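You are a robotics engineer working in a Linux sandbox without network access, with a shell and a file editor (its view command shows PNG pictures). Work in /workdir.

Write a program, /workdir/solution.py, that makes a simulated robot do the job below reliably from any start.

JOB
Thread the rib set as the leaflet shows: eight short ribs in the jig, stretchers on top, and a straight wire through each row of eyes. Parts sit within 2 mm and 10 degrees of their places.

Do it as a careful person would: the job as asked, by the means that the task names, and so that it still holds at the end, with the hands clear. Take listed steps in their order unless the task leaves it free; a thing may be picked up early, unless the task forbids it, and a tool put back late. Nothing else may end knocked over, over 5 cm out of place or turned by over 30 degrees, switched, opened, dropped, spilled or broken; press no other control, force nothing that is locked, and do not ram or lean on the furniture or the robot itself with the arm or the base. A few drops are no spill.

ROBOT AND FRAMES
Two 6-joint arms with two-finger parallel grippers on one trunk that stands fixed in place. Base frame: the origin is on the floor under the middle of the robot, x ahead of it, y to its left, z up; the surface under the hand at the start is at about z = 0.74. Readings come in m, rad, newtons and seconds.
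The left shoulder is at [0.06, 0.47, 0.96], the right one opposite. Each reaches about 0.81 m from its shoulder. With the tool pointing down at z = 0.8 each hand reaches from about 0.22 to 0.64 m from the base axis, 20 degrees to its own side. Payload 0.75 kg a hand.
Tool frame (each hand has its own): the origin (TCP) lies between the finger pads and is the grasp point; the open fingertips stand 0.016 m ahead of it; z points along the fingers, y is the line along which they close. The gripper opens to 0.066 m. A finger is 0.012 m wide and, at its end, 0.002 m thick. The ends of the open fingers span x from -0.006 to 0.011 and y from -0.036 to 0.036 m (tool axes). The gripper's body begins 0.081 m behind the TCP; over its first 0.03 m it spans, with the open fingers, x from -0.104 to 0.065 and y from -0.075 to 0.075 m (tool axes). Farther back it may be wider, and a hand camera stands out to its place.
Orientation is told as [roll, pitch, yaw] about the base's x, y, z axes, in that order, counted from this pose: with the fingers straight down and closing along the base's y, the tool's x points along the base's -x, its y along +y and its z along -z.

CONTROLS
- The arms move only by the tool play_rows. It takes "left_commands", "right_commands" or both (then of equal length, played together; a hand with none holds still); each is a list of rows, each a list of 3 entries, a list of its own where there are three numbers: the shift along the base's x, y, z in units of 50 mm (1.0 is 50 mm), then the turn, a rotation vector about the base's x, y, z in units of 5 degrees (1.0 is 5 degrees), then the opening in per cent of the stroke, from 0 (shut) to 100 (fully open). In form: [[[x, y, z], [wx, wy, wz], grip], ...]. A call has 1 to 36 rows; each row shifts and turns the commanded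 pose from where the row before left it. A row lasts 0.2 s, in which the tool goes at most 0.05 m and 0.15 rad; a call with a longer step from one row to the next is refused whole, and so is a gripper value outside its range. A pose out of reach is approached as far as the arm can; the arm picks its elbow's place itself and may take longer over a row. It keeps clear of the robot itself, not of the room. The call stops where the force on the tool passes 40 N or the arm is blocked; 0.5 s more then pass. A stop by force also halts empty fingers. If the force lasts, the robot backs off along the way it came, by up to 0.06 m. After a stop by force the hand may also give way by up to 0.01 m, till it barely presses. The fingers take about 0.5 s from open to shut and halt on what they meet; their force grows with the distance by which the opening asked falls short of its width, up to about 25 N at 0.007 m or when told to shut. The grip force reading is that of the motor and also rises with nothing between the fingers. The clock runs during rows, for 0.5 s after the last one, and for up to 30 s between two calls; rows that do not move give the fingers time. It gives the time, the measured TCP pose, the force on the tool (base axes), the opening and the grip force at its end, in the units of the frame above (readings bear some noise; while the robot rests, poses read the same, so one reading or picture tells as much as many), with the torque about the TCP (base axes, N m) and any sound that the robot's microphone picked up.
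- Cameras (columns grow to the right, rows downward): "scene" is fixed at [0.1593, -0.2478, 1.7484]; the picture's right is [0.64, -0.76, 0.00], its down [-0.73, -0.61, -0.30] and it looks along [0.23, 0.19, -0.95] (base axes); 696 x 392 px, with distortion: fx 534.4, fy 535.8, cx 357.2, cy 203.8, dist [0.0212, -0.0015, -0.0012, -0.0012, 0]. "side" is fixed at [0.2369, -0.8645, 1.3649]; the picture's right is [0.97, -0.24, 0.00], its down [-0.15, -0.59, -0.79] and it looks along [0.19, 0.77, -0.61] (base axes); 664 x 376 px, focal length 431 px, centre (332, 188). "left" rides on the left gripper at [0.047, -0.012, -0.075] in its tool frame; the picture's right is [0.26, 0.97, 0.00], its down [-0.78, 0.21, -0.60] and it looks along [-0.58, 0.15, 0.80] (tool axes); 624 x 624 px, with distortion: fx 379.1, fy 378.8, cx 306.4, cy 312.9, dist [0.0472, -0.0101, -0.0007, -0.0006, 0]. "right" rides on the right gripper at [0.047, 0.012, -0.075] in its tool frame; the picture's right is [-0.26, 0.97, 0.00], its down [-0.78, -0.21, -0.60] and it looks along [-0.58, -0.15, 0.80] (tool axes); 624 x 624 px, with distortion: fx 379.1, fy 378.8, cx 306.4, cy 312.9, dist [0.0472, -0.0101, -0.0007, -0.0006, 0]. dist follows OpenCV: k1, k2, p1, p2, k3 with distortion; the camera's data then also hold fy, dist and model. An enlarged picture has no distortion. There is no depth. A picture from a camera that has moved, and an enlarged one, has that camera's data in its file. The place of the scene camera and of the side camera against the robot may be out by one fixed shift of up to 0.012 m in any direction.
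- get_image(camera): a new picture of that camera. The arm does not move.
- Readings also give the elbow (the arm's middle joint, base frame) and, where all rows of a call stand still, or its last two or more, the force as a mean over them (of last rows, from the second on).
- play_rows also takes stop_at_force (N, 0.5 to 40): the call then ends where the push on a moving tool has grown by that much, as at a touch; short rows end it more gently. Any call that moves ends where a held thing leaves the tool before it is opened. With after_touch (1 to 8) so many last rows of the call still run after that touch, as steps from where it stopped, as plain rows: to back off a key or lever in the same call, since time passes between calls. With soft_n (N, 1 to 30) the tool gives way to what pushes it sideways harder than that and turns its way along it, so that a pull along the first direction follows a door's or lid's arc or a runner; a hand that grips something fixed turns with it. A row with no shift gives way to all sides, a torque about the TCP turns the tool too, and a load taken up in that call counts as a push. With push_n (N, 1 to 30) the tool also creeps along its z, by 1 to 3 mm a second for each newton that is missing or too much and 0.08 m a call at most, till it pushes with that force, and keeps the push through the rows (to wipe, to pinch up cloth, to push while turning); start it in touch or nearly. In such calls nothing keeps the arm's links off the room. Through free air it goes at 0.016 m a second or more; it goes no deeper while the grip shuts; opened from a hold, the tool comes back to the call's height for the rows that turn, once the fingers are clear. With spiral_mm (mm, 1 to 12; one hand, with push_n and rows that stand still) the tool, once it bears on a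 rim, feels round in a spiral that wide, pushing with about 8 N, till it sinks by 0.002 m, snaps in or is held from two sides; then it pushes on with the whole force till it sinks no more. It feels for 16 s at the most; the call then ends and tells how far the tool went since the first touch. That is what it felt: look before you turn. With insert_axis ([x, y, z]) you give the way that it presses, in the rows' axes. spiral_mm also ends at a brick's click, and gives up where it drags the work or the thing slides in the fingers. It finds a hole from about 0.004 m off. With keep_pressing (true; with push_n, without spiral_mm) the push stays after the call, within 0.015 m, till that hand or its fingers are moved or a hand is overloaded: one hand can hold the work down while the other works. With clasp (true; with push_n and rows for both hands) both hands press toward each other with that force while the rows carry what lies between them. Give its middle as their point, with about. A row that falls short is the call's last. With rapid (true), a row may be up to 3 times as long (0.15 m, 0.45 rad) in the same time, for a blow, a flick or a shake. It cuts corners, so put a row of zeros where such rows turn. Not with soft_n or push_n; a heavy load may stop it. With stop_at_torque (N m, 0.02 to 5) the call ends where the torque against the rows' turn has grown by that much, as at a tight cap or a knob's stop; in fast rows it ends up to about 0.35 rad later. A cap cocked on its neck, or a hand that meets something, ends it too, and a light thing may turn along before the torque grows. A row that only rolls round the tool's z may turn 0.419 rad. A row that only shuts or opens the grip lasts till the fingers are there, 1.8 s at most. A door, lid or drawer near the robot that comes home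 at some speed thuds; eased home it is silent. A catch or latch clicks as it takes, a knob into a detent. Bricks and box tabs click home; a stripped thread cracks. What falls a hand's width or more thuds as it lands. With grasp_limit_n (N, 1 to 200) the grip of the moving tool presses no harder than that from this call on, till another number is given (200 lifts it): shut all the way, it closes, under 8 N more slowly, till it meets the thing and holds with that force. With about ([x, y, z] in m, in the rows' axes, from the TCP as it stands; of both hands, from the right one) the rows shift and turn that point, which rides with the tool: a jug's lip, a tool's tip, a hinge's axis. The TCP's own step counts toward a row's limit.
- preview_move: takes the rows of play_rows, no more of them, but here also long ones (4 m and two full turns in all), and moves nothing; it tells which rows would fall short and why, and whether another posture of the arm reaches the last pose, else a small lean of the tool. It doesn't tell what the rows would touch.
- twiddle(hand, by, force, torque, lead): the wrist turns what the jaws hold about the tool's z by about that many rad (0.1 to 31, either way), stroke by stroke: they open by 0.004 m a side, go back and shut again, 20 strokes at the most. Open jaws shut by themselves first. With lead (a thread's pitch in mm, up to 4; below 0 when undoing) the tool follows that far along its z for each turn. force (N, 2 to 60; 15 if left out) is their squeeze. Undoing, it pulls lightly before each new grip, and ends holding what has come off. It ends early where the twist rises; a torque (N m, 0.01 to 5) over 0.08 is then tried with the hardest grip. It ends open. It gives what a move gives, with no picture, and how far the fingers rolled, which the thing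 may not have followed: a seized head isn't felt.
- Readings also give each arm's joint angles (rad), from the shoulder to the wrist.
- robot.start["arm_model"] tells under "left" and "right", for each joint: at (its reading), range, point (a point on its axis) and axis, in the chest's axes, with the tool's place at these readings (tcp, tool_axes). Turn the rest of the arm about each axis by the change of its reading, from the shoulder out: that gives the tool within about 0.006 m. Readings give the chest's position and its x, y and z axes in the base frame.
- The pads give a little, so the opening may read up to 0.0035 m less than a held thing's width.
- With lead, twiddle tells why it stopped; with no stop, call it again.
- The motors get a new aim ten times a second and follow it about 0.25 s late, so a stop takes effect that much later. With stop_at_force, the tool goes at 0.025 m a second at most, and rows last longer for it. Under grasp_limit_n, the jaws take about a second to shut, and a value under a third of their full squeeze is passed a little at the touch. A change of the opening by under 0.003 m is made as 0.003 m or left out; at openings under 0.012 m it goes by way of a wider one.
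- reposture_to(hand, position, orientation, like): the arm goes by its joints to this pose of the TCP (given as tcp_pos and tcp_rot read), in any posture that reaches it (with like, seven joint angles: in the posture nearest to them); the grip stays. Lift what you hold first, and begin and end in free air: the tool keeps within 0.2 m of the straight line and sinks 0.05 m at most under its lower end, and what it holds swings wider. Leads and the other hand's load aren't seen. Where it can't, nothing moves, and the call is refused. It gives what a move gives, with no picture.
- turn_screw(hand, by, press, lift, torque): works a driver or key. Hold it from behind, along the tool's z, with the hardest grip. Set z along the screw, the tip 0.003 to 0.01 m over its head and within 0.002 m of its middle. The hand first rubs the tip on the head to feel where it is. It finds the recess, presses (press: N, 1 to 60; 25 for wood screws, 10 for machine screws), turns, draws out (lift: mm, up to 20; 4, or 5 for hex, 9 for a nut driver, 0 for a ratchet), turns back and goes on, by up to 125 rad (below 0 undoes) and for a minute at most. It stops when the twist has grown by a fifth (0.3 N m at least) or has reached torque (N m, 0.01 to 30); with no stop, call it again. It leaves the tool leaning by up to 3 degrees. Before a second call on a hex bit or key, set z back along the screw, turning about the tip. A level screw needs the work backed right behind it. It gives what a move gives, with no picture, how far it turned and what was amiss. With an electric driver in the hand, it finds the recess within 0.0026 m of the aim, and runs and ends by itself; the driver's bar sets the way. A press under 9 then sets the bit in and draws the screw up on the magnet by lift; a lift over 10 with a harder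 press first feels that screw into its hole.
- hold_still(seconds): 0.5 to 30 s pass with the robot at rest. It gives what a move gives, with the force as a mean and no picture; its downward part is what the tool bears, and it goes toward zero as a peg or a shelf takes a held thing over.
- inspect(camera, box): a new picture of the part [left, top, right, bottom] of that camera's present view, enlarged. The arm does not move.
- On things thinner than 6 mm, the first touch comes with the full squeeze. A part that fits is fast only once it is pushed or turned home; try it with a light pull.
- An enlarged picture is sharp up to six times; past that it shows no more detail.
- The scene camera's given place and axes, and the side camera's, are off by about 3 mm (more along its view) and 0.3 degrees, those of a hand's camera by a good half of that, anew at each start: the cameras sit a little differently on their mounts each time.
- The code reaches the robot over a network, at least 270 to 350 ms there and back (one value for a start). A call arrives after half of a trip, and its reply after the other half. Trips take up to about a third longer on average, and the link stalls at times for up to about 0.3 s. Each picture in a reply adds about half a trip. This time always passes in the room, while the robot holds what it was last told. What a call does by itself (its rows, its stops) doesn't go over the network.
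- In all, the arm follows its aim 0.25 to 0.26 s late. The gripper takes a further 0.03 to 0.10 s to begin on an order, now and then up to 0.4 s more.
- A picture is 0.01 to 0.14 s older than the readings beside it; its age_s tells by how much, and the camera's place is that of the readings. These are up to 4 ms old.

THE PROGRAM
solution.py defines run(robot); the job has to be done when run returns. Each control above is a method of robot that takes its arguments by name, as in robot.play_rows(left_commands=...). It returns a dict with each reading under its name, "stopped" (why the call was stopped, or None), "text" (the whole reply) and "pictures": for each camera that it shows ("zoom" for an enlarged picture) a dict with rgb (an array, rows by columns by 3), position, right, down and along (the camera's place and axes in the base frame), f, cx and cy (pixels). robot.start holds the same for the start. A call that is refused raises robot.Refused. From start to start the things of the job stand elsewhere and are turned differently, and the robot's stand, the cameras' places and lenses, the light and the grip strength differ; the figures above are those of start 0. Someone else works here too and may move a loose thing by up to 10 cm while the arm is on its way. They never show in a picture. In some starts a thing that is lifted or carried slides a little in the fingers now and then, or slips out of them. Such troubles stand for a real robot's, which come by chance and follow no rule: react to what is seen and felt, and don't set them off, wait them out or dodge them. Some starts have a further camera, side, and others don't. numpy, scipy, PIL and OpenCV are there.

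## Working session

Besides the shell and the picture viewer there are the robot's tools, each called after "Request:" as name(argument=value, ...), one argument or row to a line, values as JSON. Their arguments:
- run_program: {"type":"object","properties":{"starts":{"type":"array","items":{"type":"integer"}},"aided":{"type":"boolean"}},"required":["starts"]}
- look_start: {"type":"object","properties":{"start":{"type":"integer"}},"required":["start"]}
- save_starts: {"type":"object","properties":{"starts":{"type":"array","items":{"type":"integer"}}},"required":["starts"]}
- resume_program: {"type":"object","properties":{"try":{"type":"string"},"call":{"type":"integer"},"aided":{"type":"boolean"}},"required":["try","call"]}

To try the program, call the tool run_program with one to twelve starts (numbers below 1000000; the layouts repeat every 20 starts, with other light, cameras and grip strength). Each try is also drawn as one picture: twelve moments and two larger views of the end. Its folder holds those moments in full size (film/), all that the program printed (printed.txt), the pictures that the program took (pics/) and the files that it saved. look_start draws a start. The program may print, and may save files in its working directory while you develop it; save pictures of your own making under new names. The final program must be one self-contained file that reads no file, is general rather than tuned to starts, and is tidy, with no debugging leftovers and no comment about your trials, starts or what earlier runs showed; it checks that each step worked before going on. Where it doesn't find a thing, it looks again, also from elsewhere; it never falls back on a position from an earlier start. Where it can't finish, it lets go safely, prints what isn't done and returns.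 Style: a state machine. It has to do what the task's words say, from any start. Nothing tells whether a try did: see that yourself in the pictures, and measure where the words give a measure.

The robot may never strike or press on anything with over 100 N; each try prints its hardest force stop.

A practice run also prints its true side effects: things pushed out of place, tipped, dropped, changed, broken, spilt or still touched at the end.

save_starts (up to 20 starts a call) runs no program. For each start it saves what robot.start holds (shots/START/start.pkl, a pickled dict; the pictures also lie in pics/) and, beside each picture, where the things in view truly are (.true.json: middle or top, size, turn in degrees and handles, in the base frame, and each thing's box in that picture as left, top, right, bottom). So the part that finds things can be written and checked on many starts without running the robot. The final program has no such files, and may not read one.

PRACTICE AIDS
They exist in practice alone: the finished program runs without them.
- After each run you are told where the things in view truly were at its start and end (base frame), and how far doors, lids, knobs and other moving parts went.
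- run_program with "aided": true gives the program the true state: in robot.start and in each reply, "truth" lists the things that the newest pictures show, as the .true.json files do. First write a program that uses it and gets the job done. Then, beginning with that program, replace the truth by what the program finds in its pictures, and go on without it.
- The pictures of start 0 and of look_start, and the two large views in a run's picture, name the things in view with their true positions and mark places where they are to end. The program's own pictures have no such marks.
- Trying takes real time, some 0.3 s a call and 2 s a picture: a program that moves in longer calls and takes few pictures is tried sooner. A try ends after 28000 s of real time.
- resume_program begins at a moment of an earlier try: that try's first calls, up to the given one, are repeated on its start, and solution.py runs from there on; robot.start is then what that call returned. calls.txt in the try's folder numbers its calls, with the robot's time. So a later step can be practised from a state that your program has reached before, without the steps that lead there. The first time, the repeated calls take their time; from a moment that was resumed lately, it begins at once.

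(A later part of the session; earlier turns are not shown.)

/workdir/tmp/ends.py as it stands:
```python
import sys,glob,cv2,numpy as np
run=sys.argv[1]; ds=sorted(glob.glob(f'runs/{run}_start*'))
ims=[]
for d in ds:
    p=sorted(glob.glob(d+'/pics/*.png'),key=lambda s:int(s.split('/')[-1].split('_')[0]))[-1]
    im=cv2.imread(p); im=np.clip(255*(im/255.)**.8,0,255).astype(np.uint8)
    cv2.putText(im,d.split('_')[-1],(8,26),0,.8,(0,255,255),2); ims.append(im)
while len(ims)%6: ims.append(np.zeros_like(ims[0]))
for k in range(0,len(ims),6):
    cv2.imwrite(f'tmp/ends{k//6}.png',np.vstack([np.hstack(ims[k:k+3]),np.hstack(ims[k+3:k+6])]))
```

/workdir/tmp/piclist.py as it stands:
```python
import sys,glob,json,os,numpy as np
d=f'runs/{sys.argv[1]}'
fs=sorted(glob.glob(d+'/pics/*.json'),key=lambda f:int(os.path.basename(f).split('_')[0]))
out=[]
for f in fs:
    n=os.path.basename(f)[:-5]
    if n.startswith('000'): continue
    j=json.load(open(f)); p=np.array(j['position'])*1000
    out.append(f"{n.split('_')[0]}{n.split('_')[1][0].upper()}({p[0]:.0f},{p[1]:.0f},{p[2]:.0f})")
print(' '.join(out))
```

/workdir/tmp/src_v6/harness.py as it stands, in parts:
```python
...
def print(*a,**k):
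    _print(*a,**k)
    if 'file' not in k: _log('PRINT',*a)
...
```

View /workdir/tmp/ends0.png

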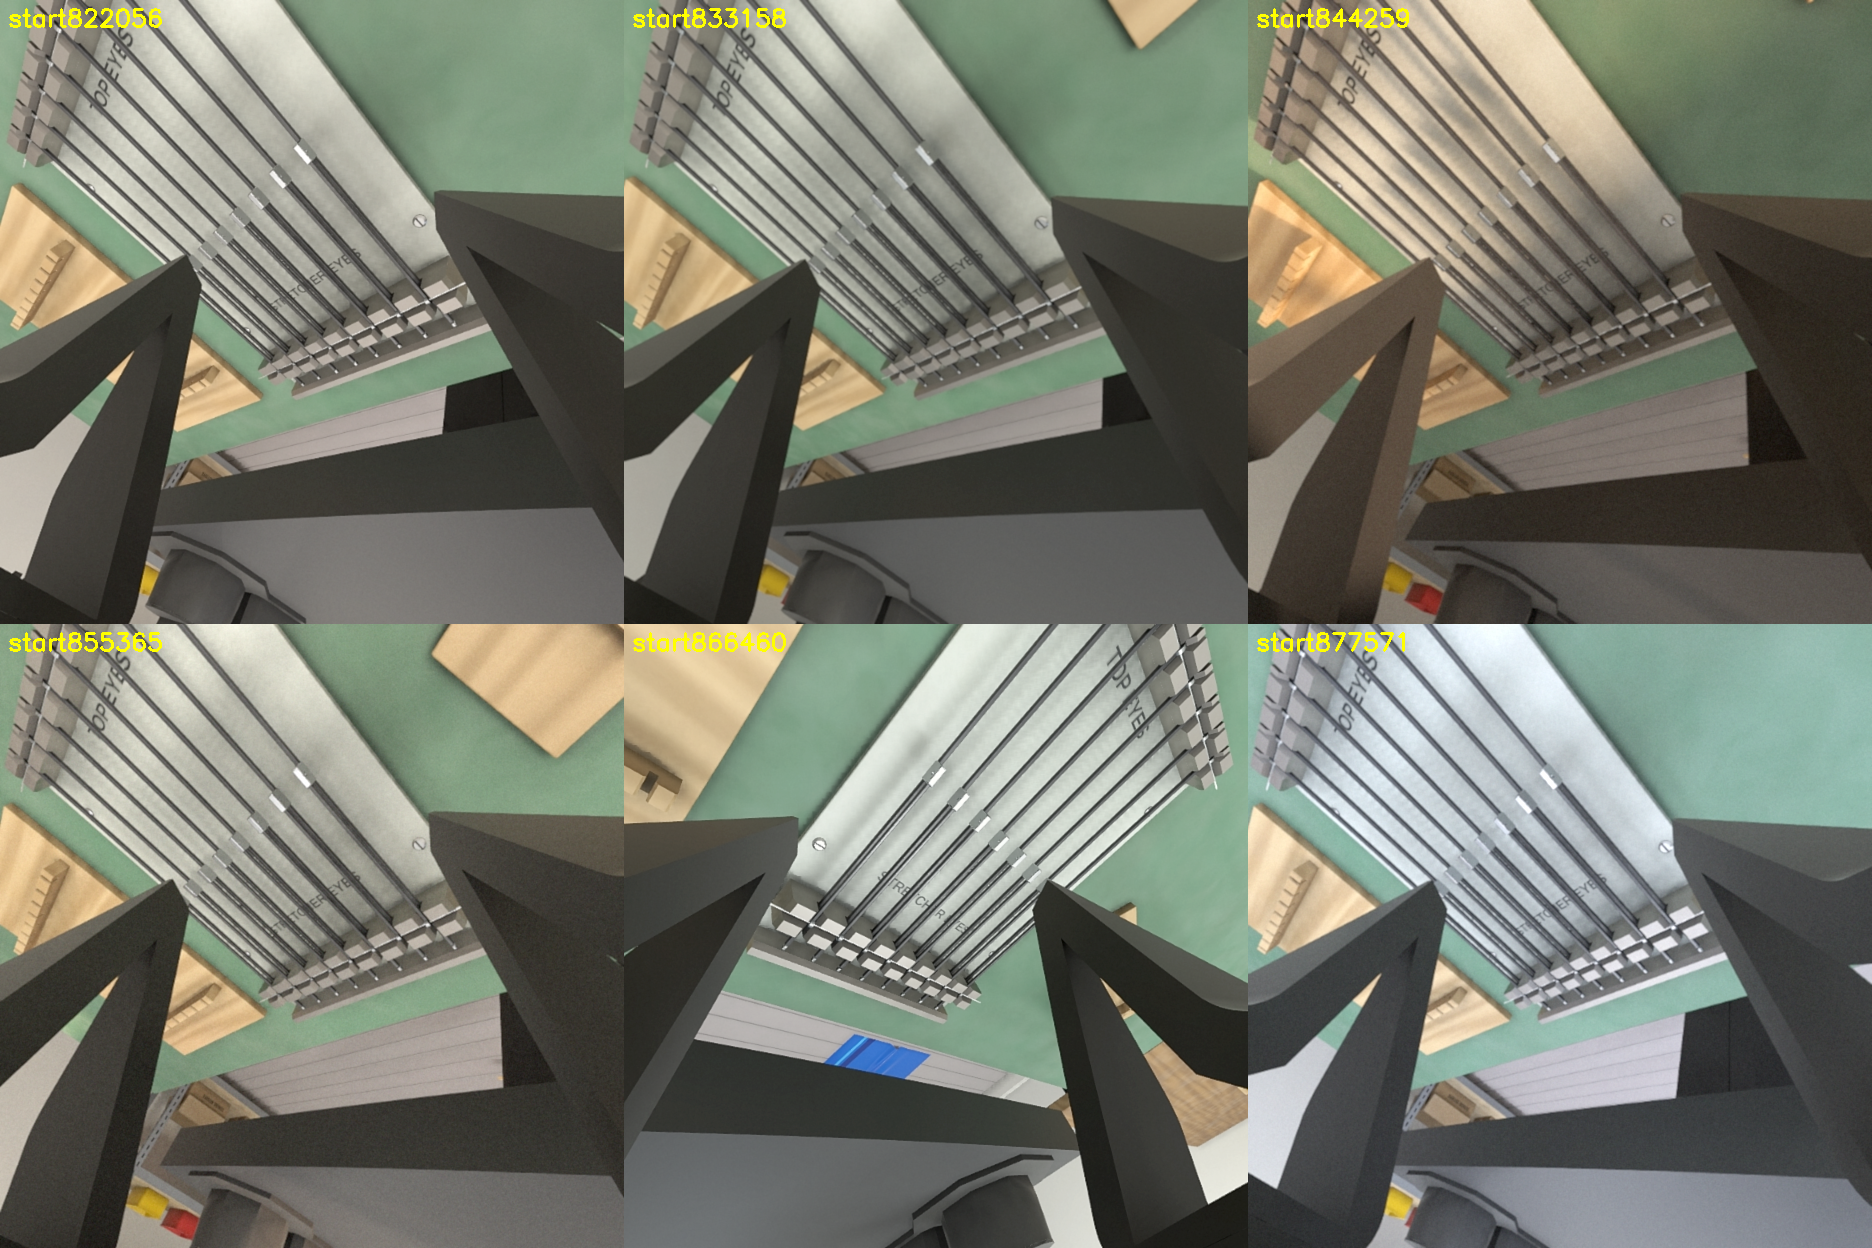

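View /workdir/tmp/ends1.png

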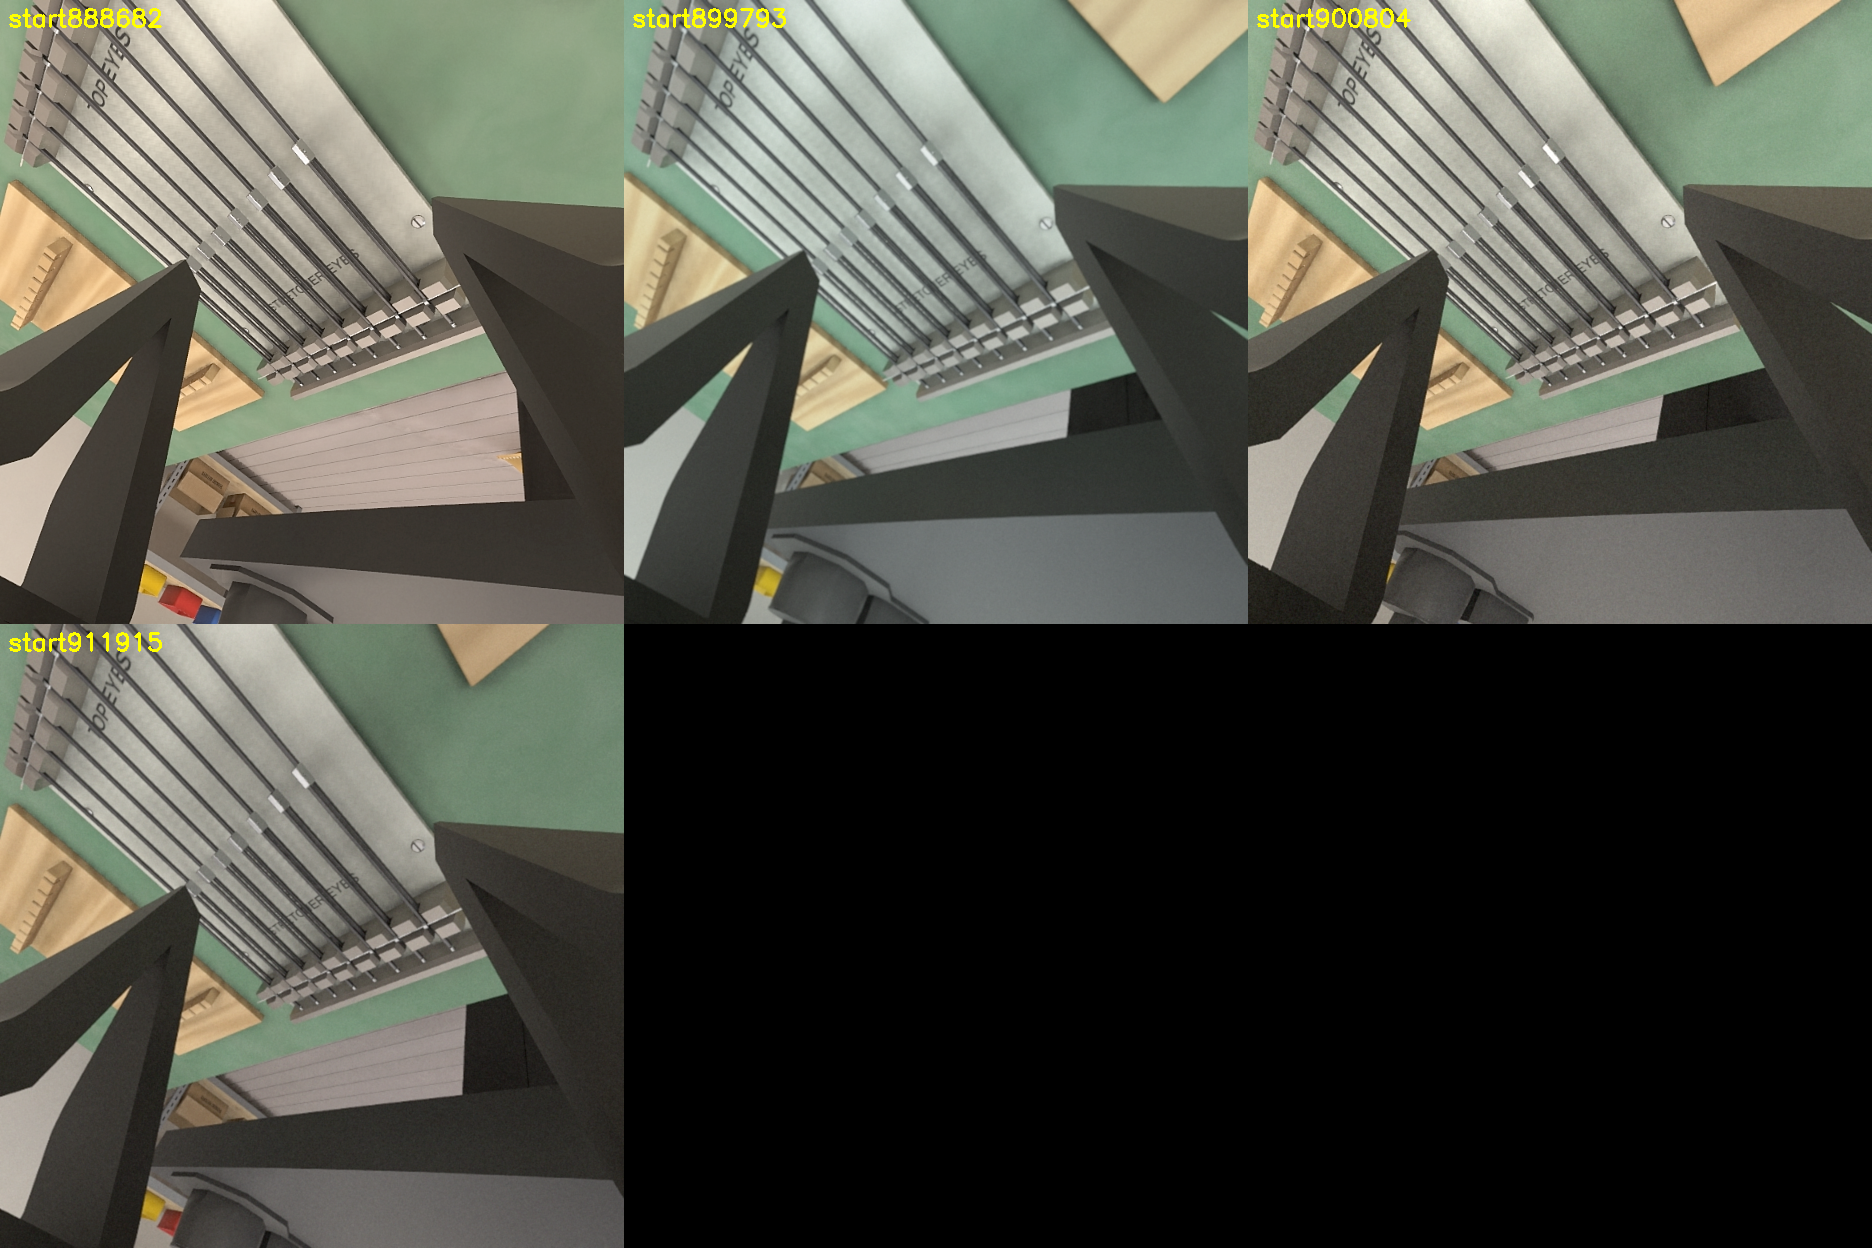

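Request:
run_program(
  starts=[922026,933137,944248,955341,966463,977567,988689,991790,812352,823454],
)

```text
start 922026: the program ran to its end; ended at 979 s after 382 calls; force stops 0; side effects: none; picture: runs/064_start922026/film.png
truly, at the start (base frame, m): threading jig middle [0.46, -0.115, 0.756], turned -90.0 degrees; short black rib middle [0.457, 0.229, 0.764], turned -90.0 degrees; short black rib middle [0.457, 0.205, 0.764], turned -90.0 degrees; short black rib middle [0.463, 0.181, 0.764], turned 90.0 degrees; short black rib middle [0.457, 0.157, 0.764], turned -90.0 degrees; short black rib middle [0.457, 0.133, 0.764], turned -90.0 degrees; short black rib middle [0.463, 0.109, 0.764], turned 90.0 degrees; short black rib middle [0.457, 0.085, 0.764], turned -90.0 degrees; short black rib middle [0.457, 0.061, 0.764], turned -90.0 degrees; straight wire middle [0.457, -0.378, 0.759], turned -92.0 degrees; straight wire middle [0.421, -0.376, 0.759], turned -92.0 degrees; long rib holder middle [0.46, 0.145, 0.754], turned -90.0 degrees; wire holder middle [0.439, -0.377, 0.75], turned -92.0 degrees
truly, at the end (base frame, m): threading jig middle [0.46, -0.115, 0.756], turned -90.0 degrees; short black rib middle [0.457, -0.148, 0.765], turned -90.0 degrees; short black rib middle [0.457, -0.104, 0.765], turned -90.0 degrees; short black rib middle [0.456, -0.082, 0.765], turned -90.0 degrees; short black rib middle [0.457, -0.126, 0.765], turned -90.0 degrees; short black rib middle [0.457, -0.06, 0.765], turned -90.0 degrees; short black rib middle [0.457, -0.17, 0.765], turned -90.0 degrees; short black rib middle [0.457, -0.038, 0.765], turned -90.0 degrees; short black rib middle [0.457, -0.192, 0.765],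 turned -90.0 degrees; straight wire middle [0.345, -0.115, 0.767], turned 90.0 degrees; straight wire middle [0.595, -0.114, 0.762], turned 90.0 degrees; wire holder middle [0.436, -0.377, 0.75], turned -92.0 degrees; long rib holder middle [0.46, 0.146, 0.754], turned -90.0 degrees

start 933137: the program ran to its end; ended at 1004 s after 377 calls; force stops 0; side effects: none; picture: runs/064_start933137/film.png
truly, at the start (base frame, m): threading jig middle [0.41, -0.115, 0.756], turned -90.0 degrees; short black rib middle [0.407, 0.229, 0.764], turned -90.0 degrees; short black rib middle [0.407, 0.205, 0.764], turned -90.0 degrees; short black rib middle [0.413, 0.181, 0.764], turned 90.0 degrees; short black rib middle [0.407, 0.157, 0.764], turned -90.0 degrees; short black rib middle [0.407, 0.133, 0.764], turned -90.0 degrees; short black rib middle [0.413, 0.109, 0.764], turned 90.0 degrees; short black rib middle [0.407, 0.085, 0.764], turned -90.0 degrees; short black rib middle [0.407, 0.061, 0.764], turned -90.0 degrees; straight wire middle [0.427, -0.398, 0.759], turned -90.0 degrees; straight wire middle [0.391, -0.398, 0.759], turned -90.0 degrees; long rib holder middle [0.41, 0.145, 0.754], turned -90.0 degrees; wire holder middle [0.409, -0.398, 0.75], turned -90.0 degrees; rib set leaflet middle [0.753, -0.093, 0.873], turned -86.0 degrees
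truly, at the end (base frame, m): threading jig middle [0.41, -0.115, 0.756], turned -90.0 degrees; short black rib middle [0.407, -0.148, 0.765], turned -90.0 degrees; short black rib middle [0.407, -0.17, 0.765], turned -90.0 degrees; short black rib middle [0.406, -0.082, 0.765], turned -90.0 degrees; short black rib middle [0.407, -0.104, 0.765], turned -90.0 degrees; short black rib middle [0.407, -0.038, 0.765], turned -90.0 degrees; short black rib middle [0.407, -0.192, 0.765], turned -90.0 degrees; short black rib middle [0.407, -0.06, 0.765], turned -90.0 degrees; short black rib middle [0.407, -0.126, 0.765], turned -90.0 degrees; straight wire middle [0.295, -0.115, 0.767], turned 90.0 degrees; straight wire middle [0.545, -0.114, 0.762], turned 90.0 degrees; wire holder middle [0.405, -0.398, 0.75], turned -90.0 degrees; long rib holder middle [0.41, 0.145, 0.754], turned -90.0 degrees

start 944248: the program ran to its end; ended at 851 s after 326 calls; force stops 0; side effects: none; picture: runs/064_start944248/film.png
truly, at the start (base frame, m): threading jig middle [0.479, 0.038, 0.756], turned -102.0 degrees; short black rib middle [0.457, 0.379, 0.764], turned -90.0 degrees; short black rib middle [0.457, 0.355, 0.764], turned -90.0 degrees; short black rib middle [0.463, 0.331, 0.764], turned 90.0 degrees; short black rib middle [0.457, 0.307, 0.764], turned -90.0 degrees; short black rib middle [0.457, 0.283, 0.764], turned -90.0 degrees; short black rib middle [0.463, 0.259, 0.764], turned 90.0 degrees; short black rib middle [0.457, 0.235, 0.764], turned -90.0 degrees; short black rib middle [0.457, 0.211, 0.764], turned -90.0 degrees; straight wire middle [0.519, -0.264, 0.759], turned -68.0 degrees; straight wire middle [0.486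, -0.277, 0.759], turned -68.0 degrees; long rib holder middle [0.46, 0.295, 0.754], turned -90.0 degrees
truly, at the end (base frame, m): threading jig middle [0.479, 0.038, 0.756], turned -102.0 degrees; short black rib middle [0.483, 0.071, 0.765], turned -102.0 degrees; short black rib middle [0.478, 0.049, 0.765], turned -102.0 degrees; short black rib middle [0.487, 0.092, 0.765], turned -101.0 degrees; short black rib middle [0.474, 0.028, 0.765], turned -102.0 degrees; short black rib middle [0.461, -0.037, 0.765], turned -102.0 degrees; short black rib middle [0.491, 0.114, 0.765], turned -102.0 degrees; short black rib middle [0.469, 0.006, 0.765], turned -102.0 degrees; short black rib middle [0.465, -0.015, 0.765], turned -102.0 degrees; straight wire middle [0.611, 0.011, 0.762], turned -102.0 degrees; straight wire middle [0.366, 0.06, 0.767], turned -101.0 degrees; long rib holder middle [0.46, 0.296, 0.754], turned -90.0 degrees; wire holder middle [0.502, -0.27, 0.75], turned -69.0 degrees; red rosette middle [0.485, -0.775, 0.76], turned -90.0 degrees

start 955341: the program ran to its end; ended at 860 s after 323 calls; force stops 0; side effects: none; picture: runs/064_start955341/film.png
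truly, at the start (base frame, m): threading jig middle [0.41, -0.015, 0.756], turned -90.0 degrees; short black rib middle [0.407, 0.329, 0.764], turned -90.0 degrees; short black rib middle [0.407, 0.305, 0.764], turned -90.0 degrees; short black rib middle [0.413, 0.281, 0.764], turned 90.0 degrees; short black rib middle [0.407, 0.257, 0.764], turned -90.0 degrees; short black rib middle [0.407, 0.233, 0.764], turned -90.0 degrees; short black rib middle [0.413, 0.209, 0.764], turned 90.0 degrees; short black rib middle [0.407, 0.185, 0.764], turned -90.0 degrees; short black rib middle [0.407, 0.161, 0.764], turned -90.0 degrees; straight wire middle [0.433, -0.326, 0.759], turned -74.0 degrees; straight wire middle [0.398, -0.335, 0.759], turned -74.0 degrees; long rib holder middle [0.41, 0.245, 0.754], turned -90.0 degrees; wire holder middle [0.415, -0.33, 0.75], turned -74.0 degrees; rib set leaflet middle [0.739, -0.079, 0.873], turned -86.0 degrees
truly, at the end (base frame, m): threading jig middle [0.41, -0.015, 0.756], turned -90.0 degrees; short black rib middle [0.407, -0.004, 0.765], turned -90.0 degrees; short black rib middle [0.407, 0.062, 0.765], turned -90.0 degrees; short black rib middle [0.407, -0.092, 0.765], turned -90.0 degrees; short black rib middle [0.407, 0.018, 0.765], turned -90.0 degrees; short black rib middle [0.407, -0.026, 0.765], turned -90.0 degrees; short black rib middle [0.406, 0.04, 0.765], turned -90.0 degrees; short black rib middle [0.407, -0.07, 0.765], turned -90.0 degrees; short black rib middle [0.407, -0.048, 0.765], turned -90.0 degrees; straight wire middle [0.545, -0.015, 0.762], turned -90.0 degrees; straight wire middle [0.295, -0.015, 0.767], turned -90.0 degrees; wire holder middle [0.414, -0.331, 0.75],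 turned -74.0 degrees; long rib holder middle [0.41, 0.248, 0.754], turned -91.0 degrees; red rosette middle [0.435, -0.825, 0.76], turned -90.0 degrees

start 966463: the program ran to its end; ended at 830 s after 316 calls; force stops 0; side effects: none; picture: runs/064_start966463/film.png
truly, at the start (base frame, m): threading jig middle [0.41, 0.035, 0.756], turned -90.0 degrees; short black rib middle [0.407, 0.379, 0.764], turned -90.0 degrees; short black rib middle [0.407, 0.355, 0.764], turned -90.0 degrees; short black rib middle [0.413, 0.331, 0.764], turned 90.0 degrees; short black rib middle [0.407, 0.307, 0.764], turned -90.0 degrees; short black rib middle [0.407, 0.283, 0.764], turned -90.0 degrees; short black rib middle [0.413, 0.259, 0.764], turned 90.0 degrees; short black rib middle [0.407, 0.235, 0.764], turned -90.0 degrees; short black rib middle [0.407, 0.211, 0.764], turned -90.0 degrees; straight wire middle [0.423, -0.251, 0.759], turned -114.0 degrees; straight wire middle [0.39, -0.237, 0.759], turned -114.0 degrees; long rib holder middle [0.41, 0.295, 0.754], turned -90.0 degrees; wire holder middle [0.407, -0.244, 0.75], turned -114.0 degrees; rib set leaflet middle [0.714, 0.033, 0.873], turned -83.0 degrees
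truly, at the end (base frame, m): threading jig middle [0.41, 0.035, 0.756], turned -90.0 degrees; short black rib middle [0.407, 0.112, 0.765], turned -90.0 degrees; short black rib middle [0.407, 0.068, 0.765], turned -90.0 degrees; short black rib middle [0.407, 0.024, 0.765], turned -90.0 degrees; short black rib middle [0.407, 0.09, 0.765], turned -90.0 degrees; short black rib middle [0.407, 0.002, 0.765], turned -90.0 degrees; short black rib middle [0.407, 0.046, 0.765], turned -90.0 degrees; short black rib middle [0.407, -0.02, 0.765], turned -90.0 degrees; short black rib middle [0.407, -0.042, 0.765], turned -90.0 degrees; straight wire middle [0.295, 0.035, 0.767], turned 90.0 degrees; straight wire middle [0.545, 0.035, 0.762], turned 90.0 degrees; long rib holder middle [0.41, 0.294, 0.754], turned -90.0 degrees; wire holder middle [0.407, -0.244, 0.75], turned -114.0 degrees; red rosette middle [0.435, -0.775, 0.76], turned -90.0 degrees; square blue handle middle [0.435, -0.835, 0.777], turned -90.0 degrees; peg board middle [0.5, -0.805, 0.759], turned -90.0 degrees

start 977567: the program ran to its end; ended at 848 s after 321 calls; force stops 0; side effects: none; picture: runs/064_start977567/film.png
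truly, at the start (base frame, m): threading jig middle [0.46, 0.035, 0.756], turned -90.0 degrees; short black rib middle [0.457, 0.379, 0.764], turned -90.0 degrees; short black rib middle [0.457, 0.355, 0.764], turned -90.0 degrees; short black rib middle [0.463, 0.331, 0.764], turned 90.0 degrees; short black rib middle [0.457, 0.307, 0.764], turned -90.0 degrees; short black rib middle [0.457, 0.283, 0.764], turned -90.0 degrees; short black rib middle [0.463, 0.259, 0.764], turned 90.0 degrees; short black rib middle [0.457, 0.235, 0.764], turned -90.0 degrees; short black rib middle [0.457, 0.211, 0.764], turned -90.0 degrees; straight wire middle [0.483, -0.257, 0.759], turned -87.0 degrees; straight wire middle [0.447, -0.259, 0.759], turned -87.0 degrees; long rib holder middle [0.46, 0.295, 0.754], turned -90.0 degrees; wire holder middle [0.465, -0.258, 0.75], turned -87.0 degrees; red cloth middle [0.793, 0.445, 0.761], its own corners [[0.743, 0.551, 0.755], [0.797, 0.482, 0.741], [0.726, 0.296, 0.741], [0.831, 0.497, 0.741]], 27% lying open
truly, at the end (base frame, m): threading jig middle [0.46, 0.035, 0.756], turned -90.0 degrees; short black rib middle [0.457, -0.042, 0.765], turned -90.0 degrees; short black rib middle [0.457, 0.046, 0.765], turned -90.0 degrees; short black rib middle [0.457, 0.068, 0.765], turned -90.0 degrees; short black rib middle [0.457, 0.024, 0.765], turned -90.0 degrees; short black rib middle [0.457, 0.09, 0.765], turned -90.0 degrees; short black rib middle [0.456, 0.112, 0.765], turned -90.0 degrees; short black rib middle [0.457, 0.002, 0.765], turned -90.0 degrees; short black rib middle [0.457, -0.02, 0.765], turned -90.0 degrees; straight wire middle [0.595, 0.034, 0.762], turned -90.0 degrees; straight wire middle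 [0.345, 0.034, 0.767], turned -90.0 degrees; long rib holder middle [0.46, 0.297, 0.754], turned -90.0 degrees; wire holder middle [0.466, -0.258, 0.75], turned -86.0 degrees; red rosette middle [0.485, -0.775, 0.76], turned -90.0 degrees; buffer spring middle [0.55, -0.775, 0.762], turned -90.0 degrees

start 988689: the program ran to its end; ended at 921 s after 354 calls; force stops 0; side effects: none; picture: runs/064_start988689/film.png
truly, at the start (base frame, m): threading jig middle [0.41, -0.015, 0.756], turned -90.0 degrees; short black rib middle [0.407, 0.329, 0.764], turned -90.0 degrees; short black rib middle [0.407, 0.305, 0.764], turned -90.0 degrees; short black rib middle [0.413, 0.281, 0.764], turned 90.0 degrees; short black rib middle [0.407, 0.257, 0.764], turned -90.0 degrees; short black rib middle [0.407, 0.233, 0.764], turned -90.0 degrees; short black rib middle [0.413, 0.209, 0.764], turned 90.0 degrees; short black rib middle [0.407, 0.185, 0.764], turned -90.0 degrees; short black rib middle [0.407, 0.161, 0.764], turned -90.0 degrees; straight wire middle [0.449, -0.325, 0.759], turned -91.0 degrees; straight wire middle [0.413, -0.324, 0.759], turned -91.0 degrees; long rib holder middle [0.41, 0.245, 0.754], turned -90.0 degrees
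truly, at the end (base frame, m): threading jig middle [0.41, -0.015, 0.756], turned -90.0 degrees; short black rib middle [0.407, -0.004, 0.765], turned -90.0 degrees; short black rib middle [0.407, 0.062, 0.765], turned -90.0 degrees; short black rib middle [0.407, -0.092, 0.765], turned -90.0 degrees; short black rib middle [0.406, 0.018, 0.765], turned -90.0 degrees; short black rib middle [0.407, -0.026, 0.765], turned -90.0 degrees; short black rib middle [0.406, 0.04, 0.765], turned -90.0 degrees; short black rib middle [0.407, -0.07, 0.765], turned -90.0 degrees; short black rib middle [0.407, -0.048, 0.765], turned -90.0 degrees; straight wire middle [0.295, -0.015, 0.767], turned 90.0 degrees; straight wire middle [0.545, -0.014, 0.762], turned 90.0 degrees; wire holder middle [0.427, -0.325, 0.75], turned -91.0 degrees; long rib holder middle [0.41, 0.246, 0.754], turned -90.0 degrees; red rosette middle [0.435, -0.825, 0.76], turned -90.0 degrees

start 991790: the program ran to its end; ended at 1036 s after 393 calls; force stops 0; side effects: none; picture: runs/064_start991790/film.png
truly, at the start (base frame, m): threading jig middle [0.46, -0.015, 0.756], turned -90.0 degrees; short black rib middle [0.456, 0.329, 0.764], turned -90.0 degrees; short black rib middle [0.456, 0.305, 0.764], turned -90.0 degrees; short black rib middle [0.463, 0.281, 0.764], turned 90.0 degrees; short black rib middle [0.456, 0.257, 0.764], turned -90.0 degrees; short black rib middle [0.457, 0.233, 0.764], turned -90.0 degrees; short black rib middle [0.463, 0.209, 0.764], turned 90.0 degrees; short black rib middle [0.457, 0.185, 0.764], turned -90.0 degrees; short black rib middle [0.457, 0.161, 0.764], turned -90.0 degrees; straight wire middle [0.487, -0.334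, 0.759], turned -111.0 degrees; straight wire middle [0.453, -0.321, 0.759], turned -111.0 degrees; long rib holder middle [0.46, 0.245, 0.754], turned -90.0 degrees
truly, at the end (base frame, m): threading jig middle [0.46, -0.015, 0.756], turned -90.0 degrees; short black rib middle [0.456, -0.07, 0.765], turned -90.0 degrees; short black rib middle [0.457, 0.018, 0.765], turned -90.0 degrees; short black rib middle [0.457, 0.063, 0.765], turned -90.0 degrees; short black rib middle [0.456, 0.04, 0.765], turned -90.0 degrees; short black rib middle [0.457, -0.004, 0.765], turned -90.0 degrees; short black rib middle [0.456, -0.092, 0.765], turned -90.0 degrees; short black rib middle [0.457, -0.048, 0.765], turned -90.0 degrees; short black rib middle [0.456, -0.026, 0.765], turned -90.0 degrees; straight wire middle [0.345, -0.015, 0.767], turned 90.0 degrees; straight wire middle [0.595, -0.015, 0.762], turned -90.0 degrees; wire holder middle [0.467, -0.327, 0.75], turned -114.0 degrees; long rib holder middle [0.46, 0.249, 0.754], turned -90.0 degrees
Setback: the holder comes along with the wire.

start 812352: the program ran to its end; ended at 993 s after 364 calls; force stops 0; side effects: none; picture: runs/064_start812352/film.png
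truly, at the start (base frame, m): threading jig middle [0.41, -0.115, 0.756], turned -90.0 degrees; short black rib middle [0.411, 0.232, 0.764], turned -88.0 degrees; short black rib middle [0.411, 0.208, 0.764], turned -88.0 degrees; short black rib middle [0.419, 0.184, 0.764], turned 92.0 degrees; short black rib middle [0.413, 0.16, 0.764], turned -88.0 degrees; short black rib middle [0.414, 0.136, 0.764], turned -88.0 degrees; short black rib middle [0.421, 0.112, 0.764], turned 92.0 degrees; short black rib middle [0.415, 0.088, 0.764], turned -88.0 degrees; short black rib middle [0.416, 0.064, 0.764], turned -88.0 degrees; straight wire middle [0.455, -0.405, 0.759], turned -126.0 degrees; straight wire middle [0.426, -0.384, 0.759], turned -126.0 degrees; long rib holder middle [0.417, 0.148, 0.754], turned -88.0 degrees; wire holder middle [0.441, -0.394, 0.75], turned -126.0 degrees; rib set leaflet middle [0.74, -0.157, 0.873], turned -82.0 degrees
truly, at the end (base frame, m): threading jig middle [0.41, -0.115, 0.756], turned -90.0 degrees; short black rib middle [0.407, -0.148, 0.765], turned -90.0 degrees; short black rib middle [0.407, -0.17, 0.765], turned -90.0 degrees; short black rib middle [0.407, -0.082, 0.765], turned -90.0 degrees; short black rib middle [0.407, -0.038, 0.765], turned -90.0 degrees; short black rib middle [0.407, -0.104, 0.765], turned -90.0 degrees; short black rib middle [0.407, -0.192, 0.765], turned -90.0 degrees; short black rib middle [0.407, -0.06, 0.765], turned -90.0 degrees; short black rib middle [0.407, -0.126, 0.765], turned -90.0 degrees; straight wire middle [0.295, -0.115, 0.767], turned 90.0 degrees; straight wire middle [0.545, -0.115, 0.762], turned 90.0 degrees; wire holder middle [0.44, -0.394, 0.75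], turned -126.0 degrees; long rib holder middle [0.416, 0.148, 0.754], turned -88.0 degrees

start 823454: the program ran to its end; ended at 974 s after 373 calls; force stops 0; side effects: none; picture: runs/064_start823454/film.png
truly, at the start (base frame, m): threading jig middle [0.41, -0.115, 0.756], turned -90.0 degrees; short black rib middle [0.407, 0.229, 0.764], turned -90.0 degrees; short black rib middle [0.407, 0.205, 0.764], turned -90.0 degrees; short black rib middle [0.413, 0.181, 0.764], turned 90.0 degrees; short black rib middle [0.407, 0.157, 0.764], turned -90.0 degrees; short black rib middle [0.407, 0.133, 0.764], turned -90.0 degrees; short black rib middle [0.413, 0.109, 0.764], turned 90.0 degrees; short black rib middle [0.407, 0.085, 0.764], turned -90.0 degrees; short black rib middle [0.407, 0.061, 0.764], turned -90.0 degrees; straight wire middle [0.471, -0.403, 0.759], turned -80.0 degrees; straight wire middle [0.435, -0.409, 0.759], turned -80.0 degrees; long rib holder middle [0.41, 0.145, 0.754], turned -90.0 degrees
truly, at the end (base frame, m): threading jig middle [0.41, -0.115, 0.756], turned -90.0 degrees; short black rib middle [0.407, -0.148, 0.765], turned -90.0 degrees; short black rib middle [0.407, -0.17, 0.765], turned -90.0 degrees; short black rib middle [0.407, -0.082, 0.765], turned -90.0 degrees; short black rib middle [0.407, -0.038, 0.765], turned -90.0 degrees; short black rib middle [0.407, -0.104, 0.765], turned -90.0 degrees; short black rib middle [0.407, -0.192, 0.765], turned -90.0 degrees; short black rib middle [0.406, -0.06, 0.765], turned -90.0 degrees; short black rib middle [0.407, -0.126, 0.765], turned -90.0 degrees; straight wire middle [0.545, -0.115, 0.762], turned -90.0 degrees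; straight wire middle [0.295, -0.114, 0.767], turned -90.0 degrees; wire holder middle [0.45, -0.406, 0.75], turned -80.0 degrees; long rib holder middle [0.41, 0.145, 0.754], turned -90.0 degrees
```

```bash
cd /workdir && for d in runs/06[34]_*; do echo "$d: hold_still $(grep -c hold_still $d/calls.txt) $(cat $d/printed.txt | tr '\n' '|')"; done; ls runs/064_start944248 runs/064_start944248/film | head -30; python3 - <<'E'
import numpy as np
ribs=np.array([(483,71),(478,49),(487,92),(474,28),(461,-37),(491,114),(469,6),(465,-15)],float)
ribs=ribs[np.argsort(ribs[:,1])]; nom=np.c_[np.full(8,-3.5),(np.arange(8)-3.5)*22]
P=np.r_[ribs,[(611,11),(366,60)]]-(479,38); N=np.r_[nom,[(135,0),(-115,0)]]
for yaw in (-11.5,-11.75,-12):
    a=np.radians(yaw); R=np.array([[np.cos(a),-np.sin(a)],[np.sin(a),np.cos(a)]])
    print(yaw-90,np.round(np.linalg.norm(P-N@R.T,axis=1),1))
E
python3 tmp/ends.py 064; cmp solution.py tmp/final_v6.py && echo same
```

```text
runs/063_start822056: hold_still 0 
runs/063_start833158: hold_still 0 
runs/063_start844259: hold_still 0 
runs/063_start855365: hold_still 0 
runs/063_start866460: hold_still 0 
runs/063_start877571: hold_still 0 
runs/063_start888682: hold_still 0 
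runs/063_start899793: hold_still 0 
runs/063_start900804: hold_still 0 
runs/063_start911915: hold_still 0 
runs/064_start812352: hold_still 0 
runs/064_start823454: hold_still 0 
runs/064_start922026: hold_still 0 
runs/064_start933137: hold_still 0 
runs/064_start944248: hold_still 0 
runs/064_start955341: hold_still 0 
runs/064_start966463: hold_still 0 
runs/064_start977567: hold_still 0 
runs/064_start988689: hold_still 0 
runs/064_start991790: hold_still 1 Setback: the holder comes along with the wire.|
runs/064_start944248:
calls.txt
film
film.png
pics
printed.txt
solution.py

runs/064_start944248/film:
00_0s.png
01_27s.png
02_75s.png
03_106s.png
04_137s.png
05_201s.png
06_258s.png
07_358s.png
08_453s.png
09_569s.png
10_790s.png
11_851s.png
-101.5 [0.8 0.4 0.4 0.6 0.5 0.9 0.8 0.2 0.3 1. ]
-101.75 [1.2 0.6 0.4 0.7 0.5 0.7 0.6 0.3 0.5 1.5]
-102 [1.5 0.9 0.5 0.7 0.5 0.6 0.5 0.6 1.1 2. ]
same
```

```bash
cd /workdir && grep -B22 -A8 hold_still runs/064_start991790/calls.txt | tr '\n' ';'; echo; python3 tmp/piclist.py runs/064_start991790 | tr '\n' ' ' | cut -c1-2500; grep -rl "" shots/8/pics/*.true.json shots/28/pics/*.true.json 2>/dev/null | head -2
```

```text
240 615.7 s get_image;241 618.7 s play_rows;242 620.0 s play_rows;243 621.7 s play_rows;244 622.8 s play_rows;245 624.8 s play_rows;246 629.4 s play_rows;247 629.7 s get_image;248 636.3 s play_rows;249 642.8 s play_rows;250 643.2 s get_image;251 650.9 s play_rows;252 654.8 s play_rows;253 655.1 s get_image;254 662.9 s play_rows;255 663.2 s get_image;256 671.5 s play_rows;257 671.9 s get_image;258 673.5 s play_rows;259 675.7 s play_rows;260 678.2 s play_rows;261 684.0 s play_rows;262 698.9 s hold_still;263 700.2 s play_rows;264 701.8 s play_rows;265 704.8 s play_rows;266 705.1 s get_image;267 712.9 s play_rows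;268 713.4 s get_image;269 716.1 s play_rows;270 716.5 s get_image;
 
shots/8/pics/000_left.true.json
shots/8/pics/000_right.true.json
```

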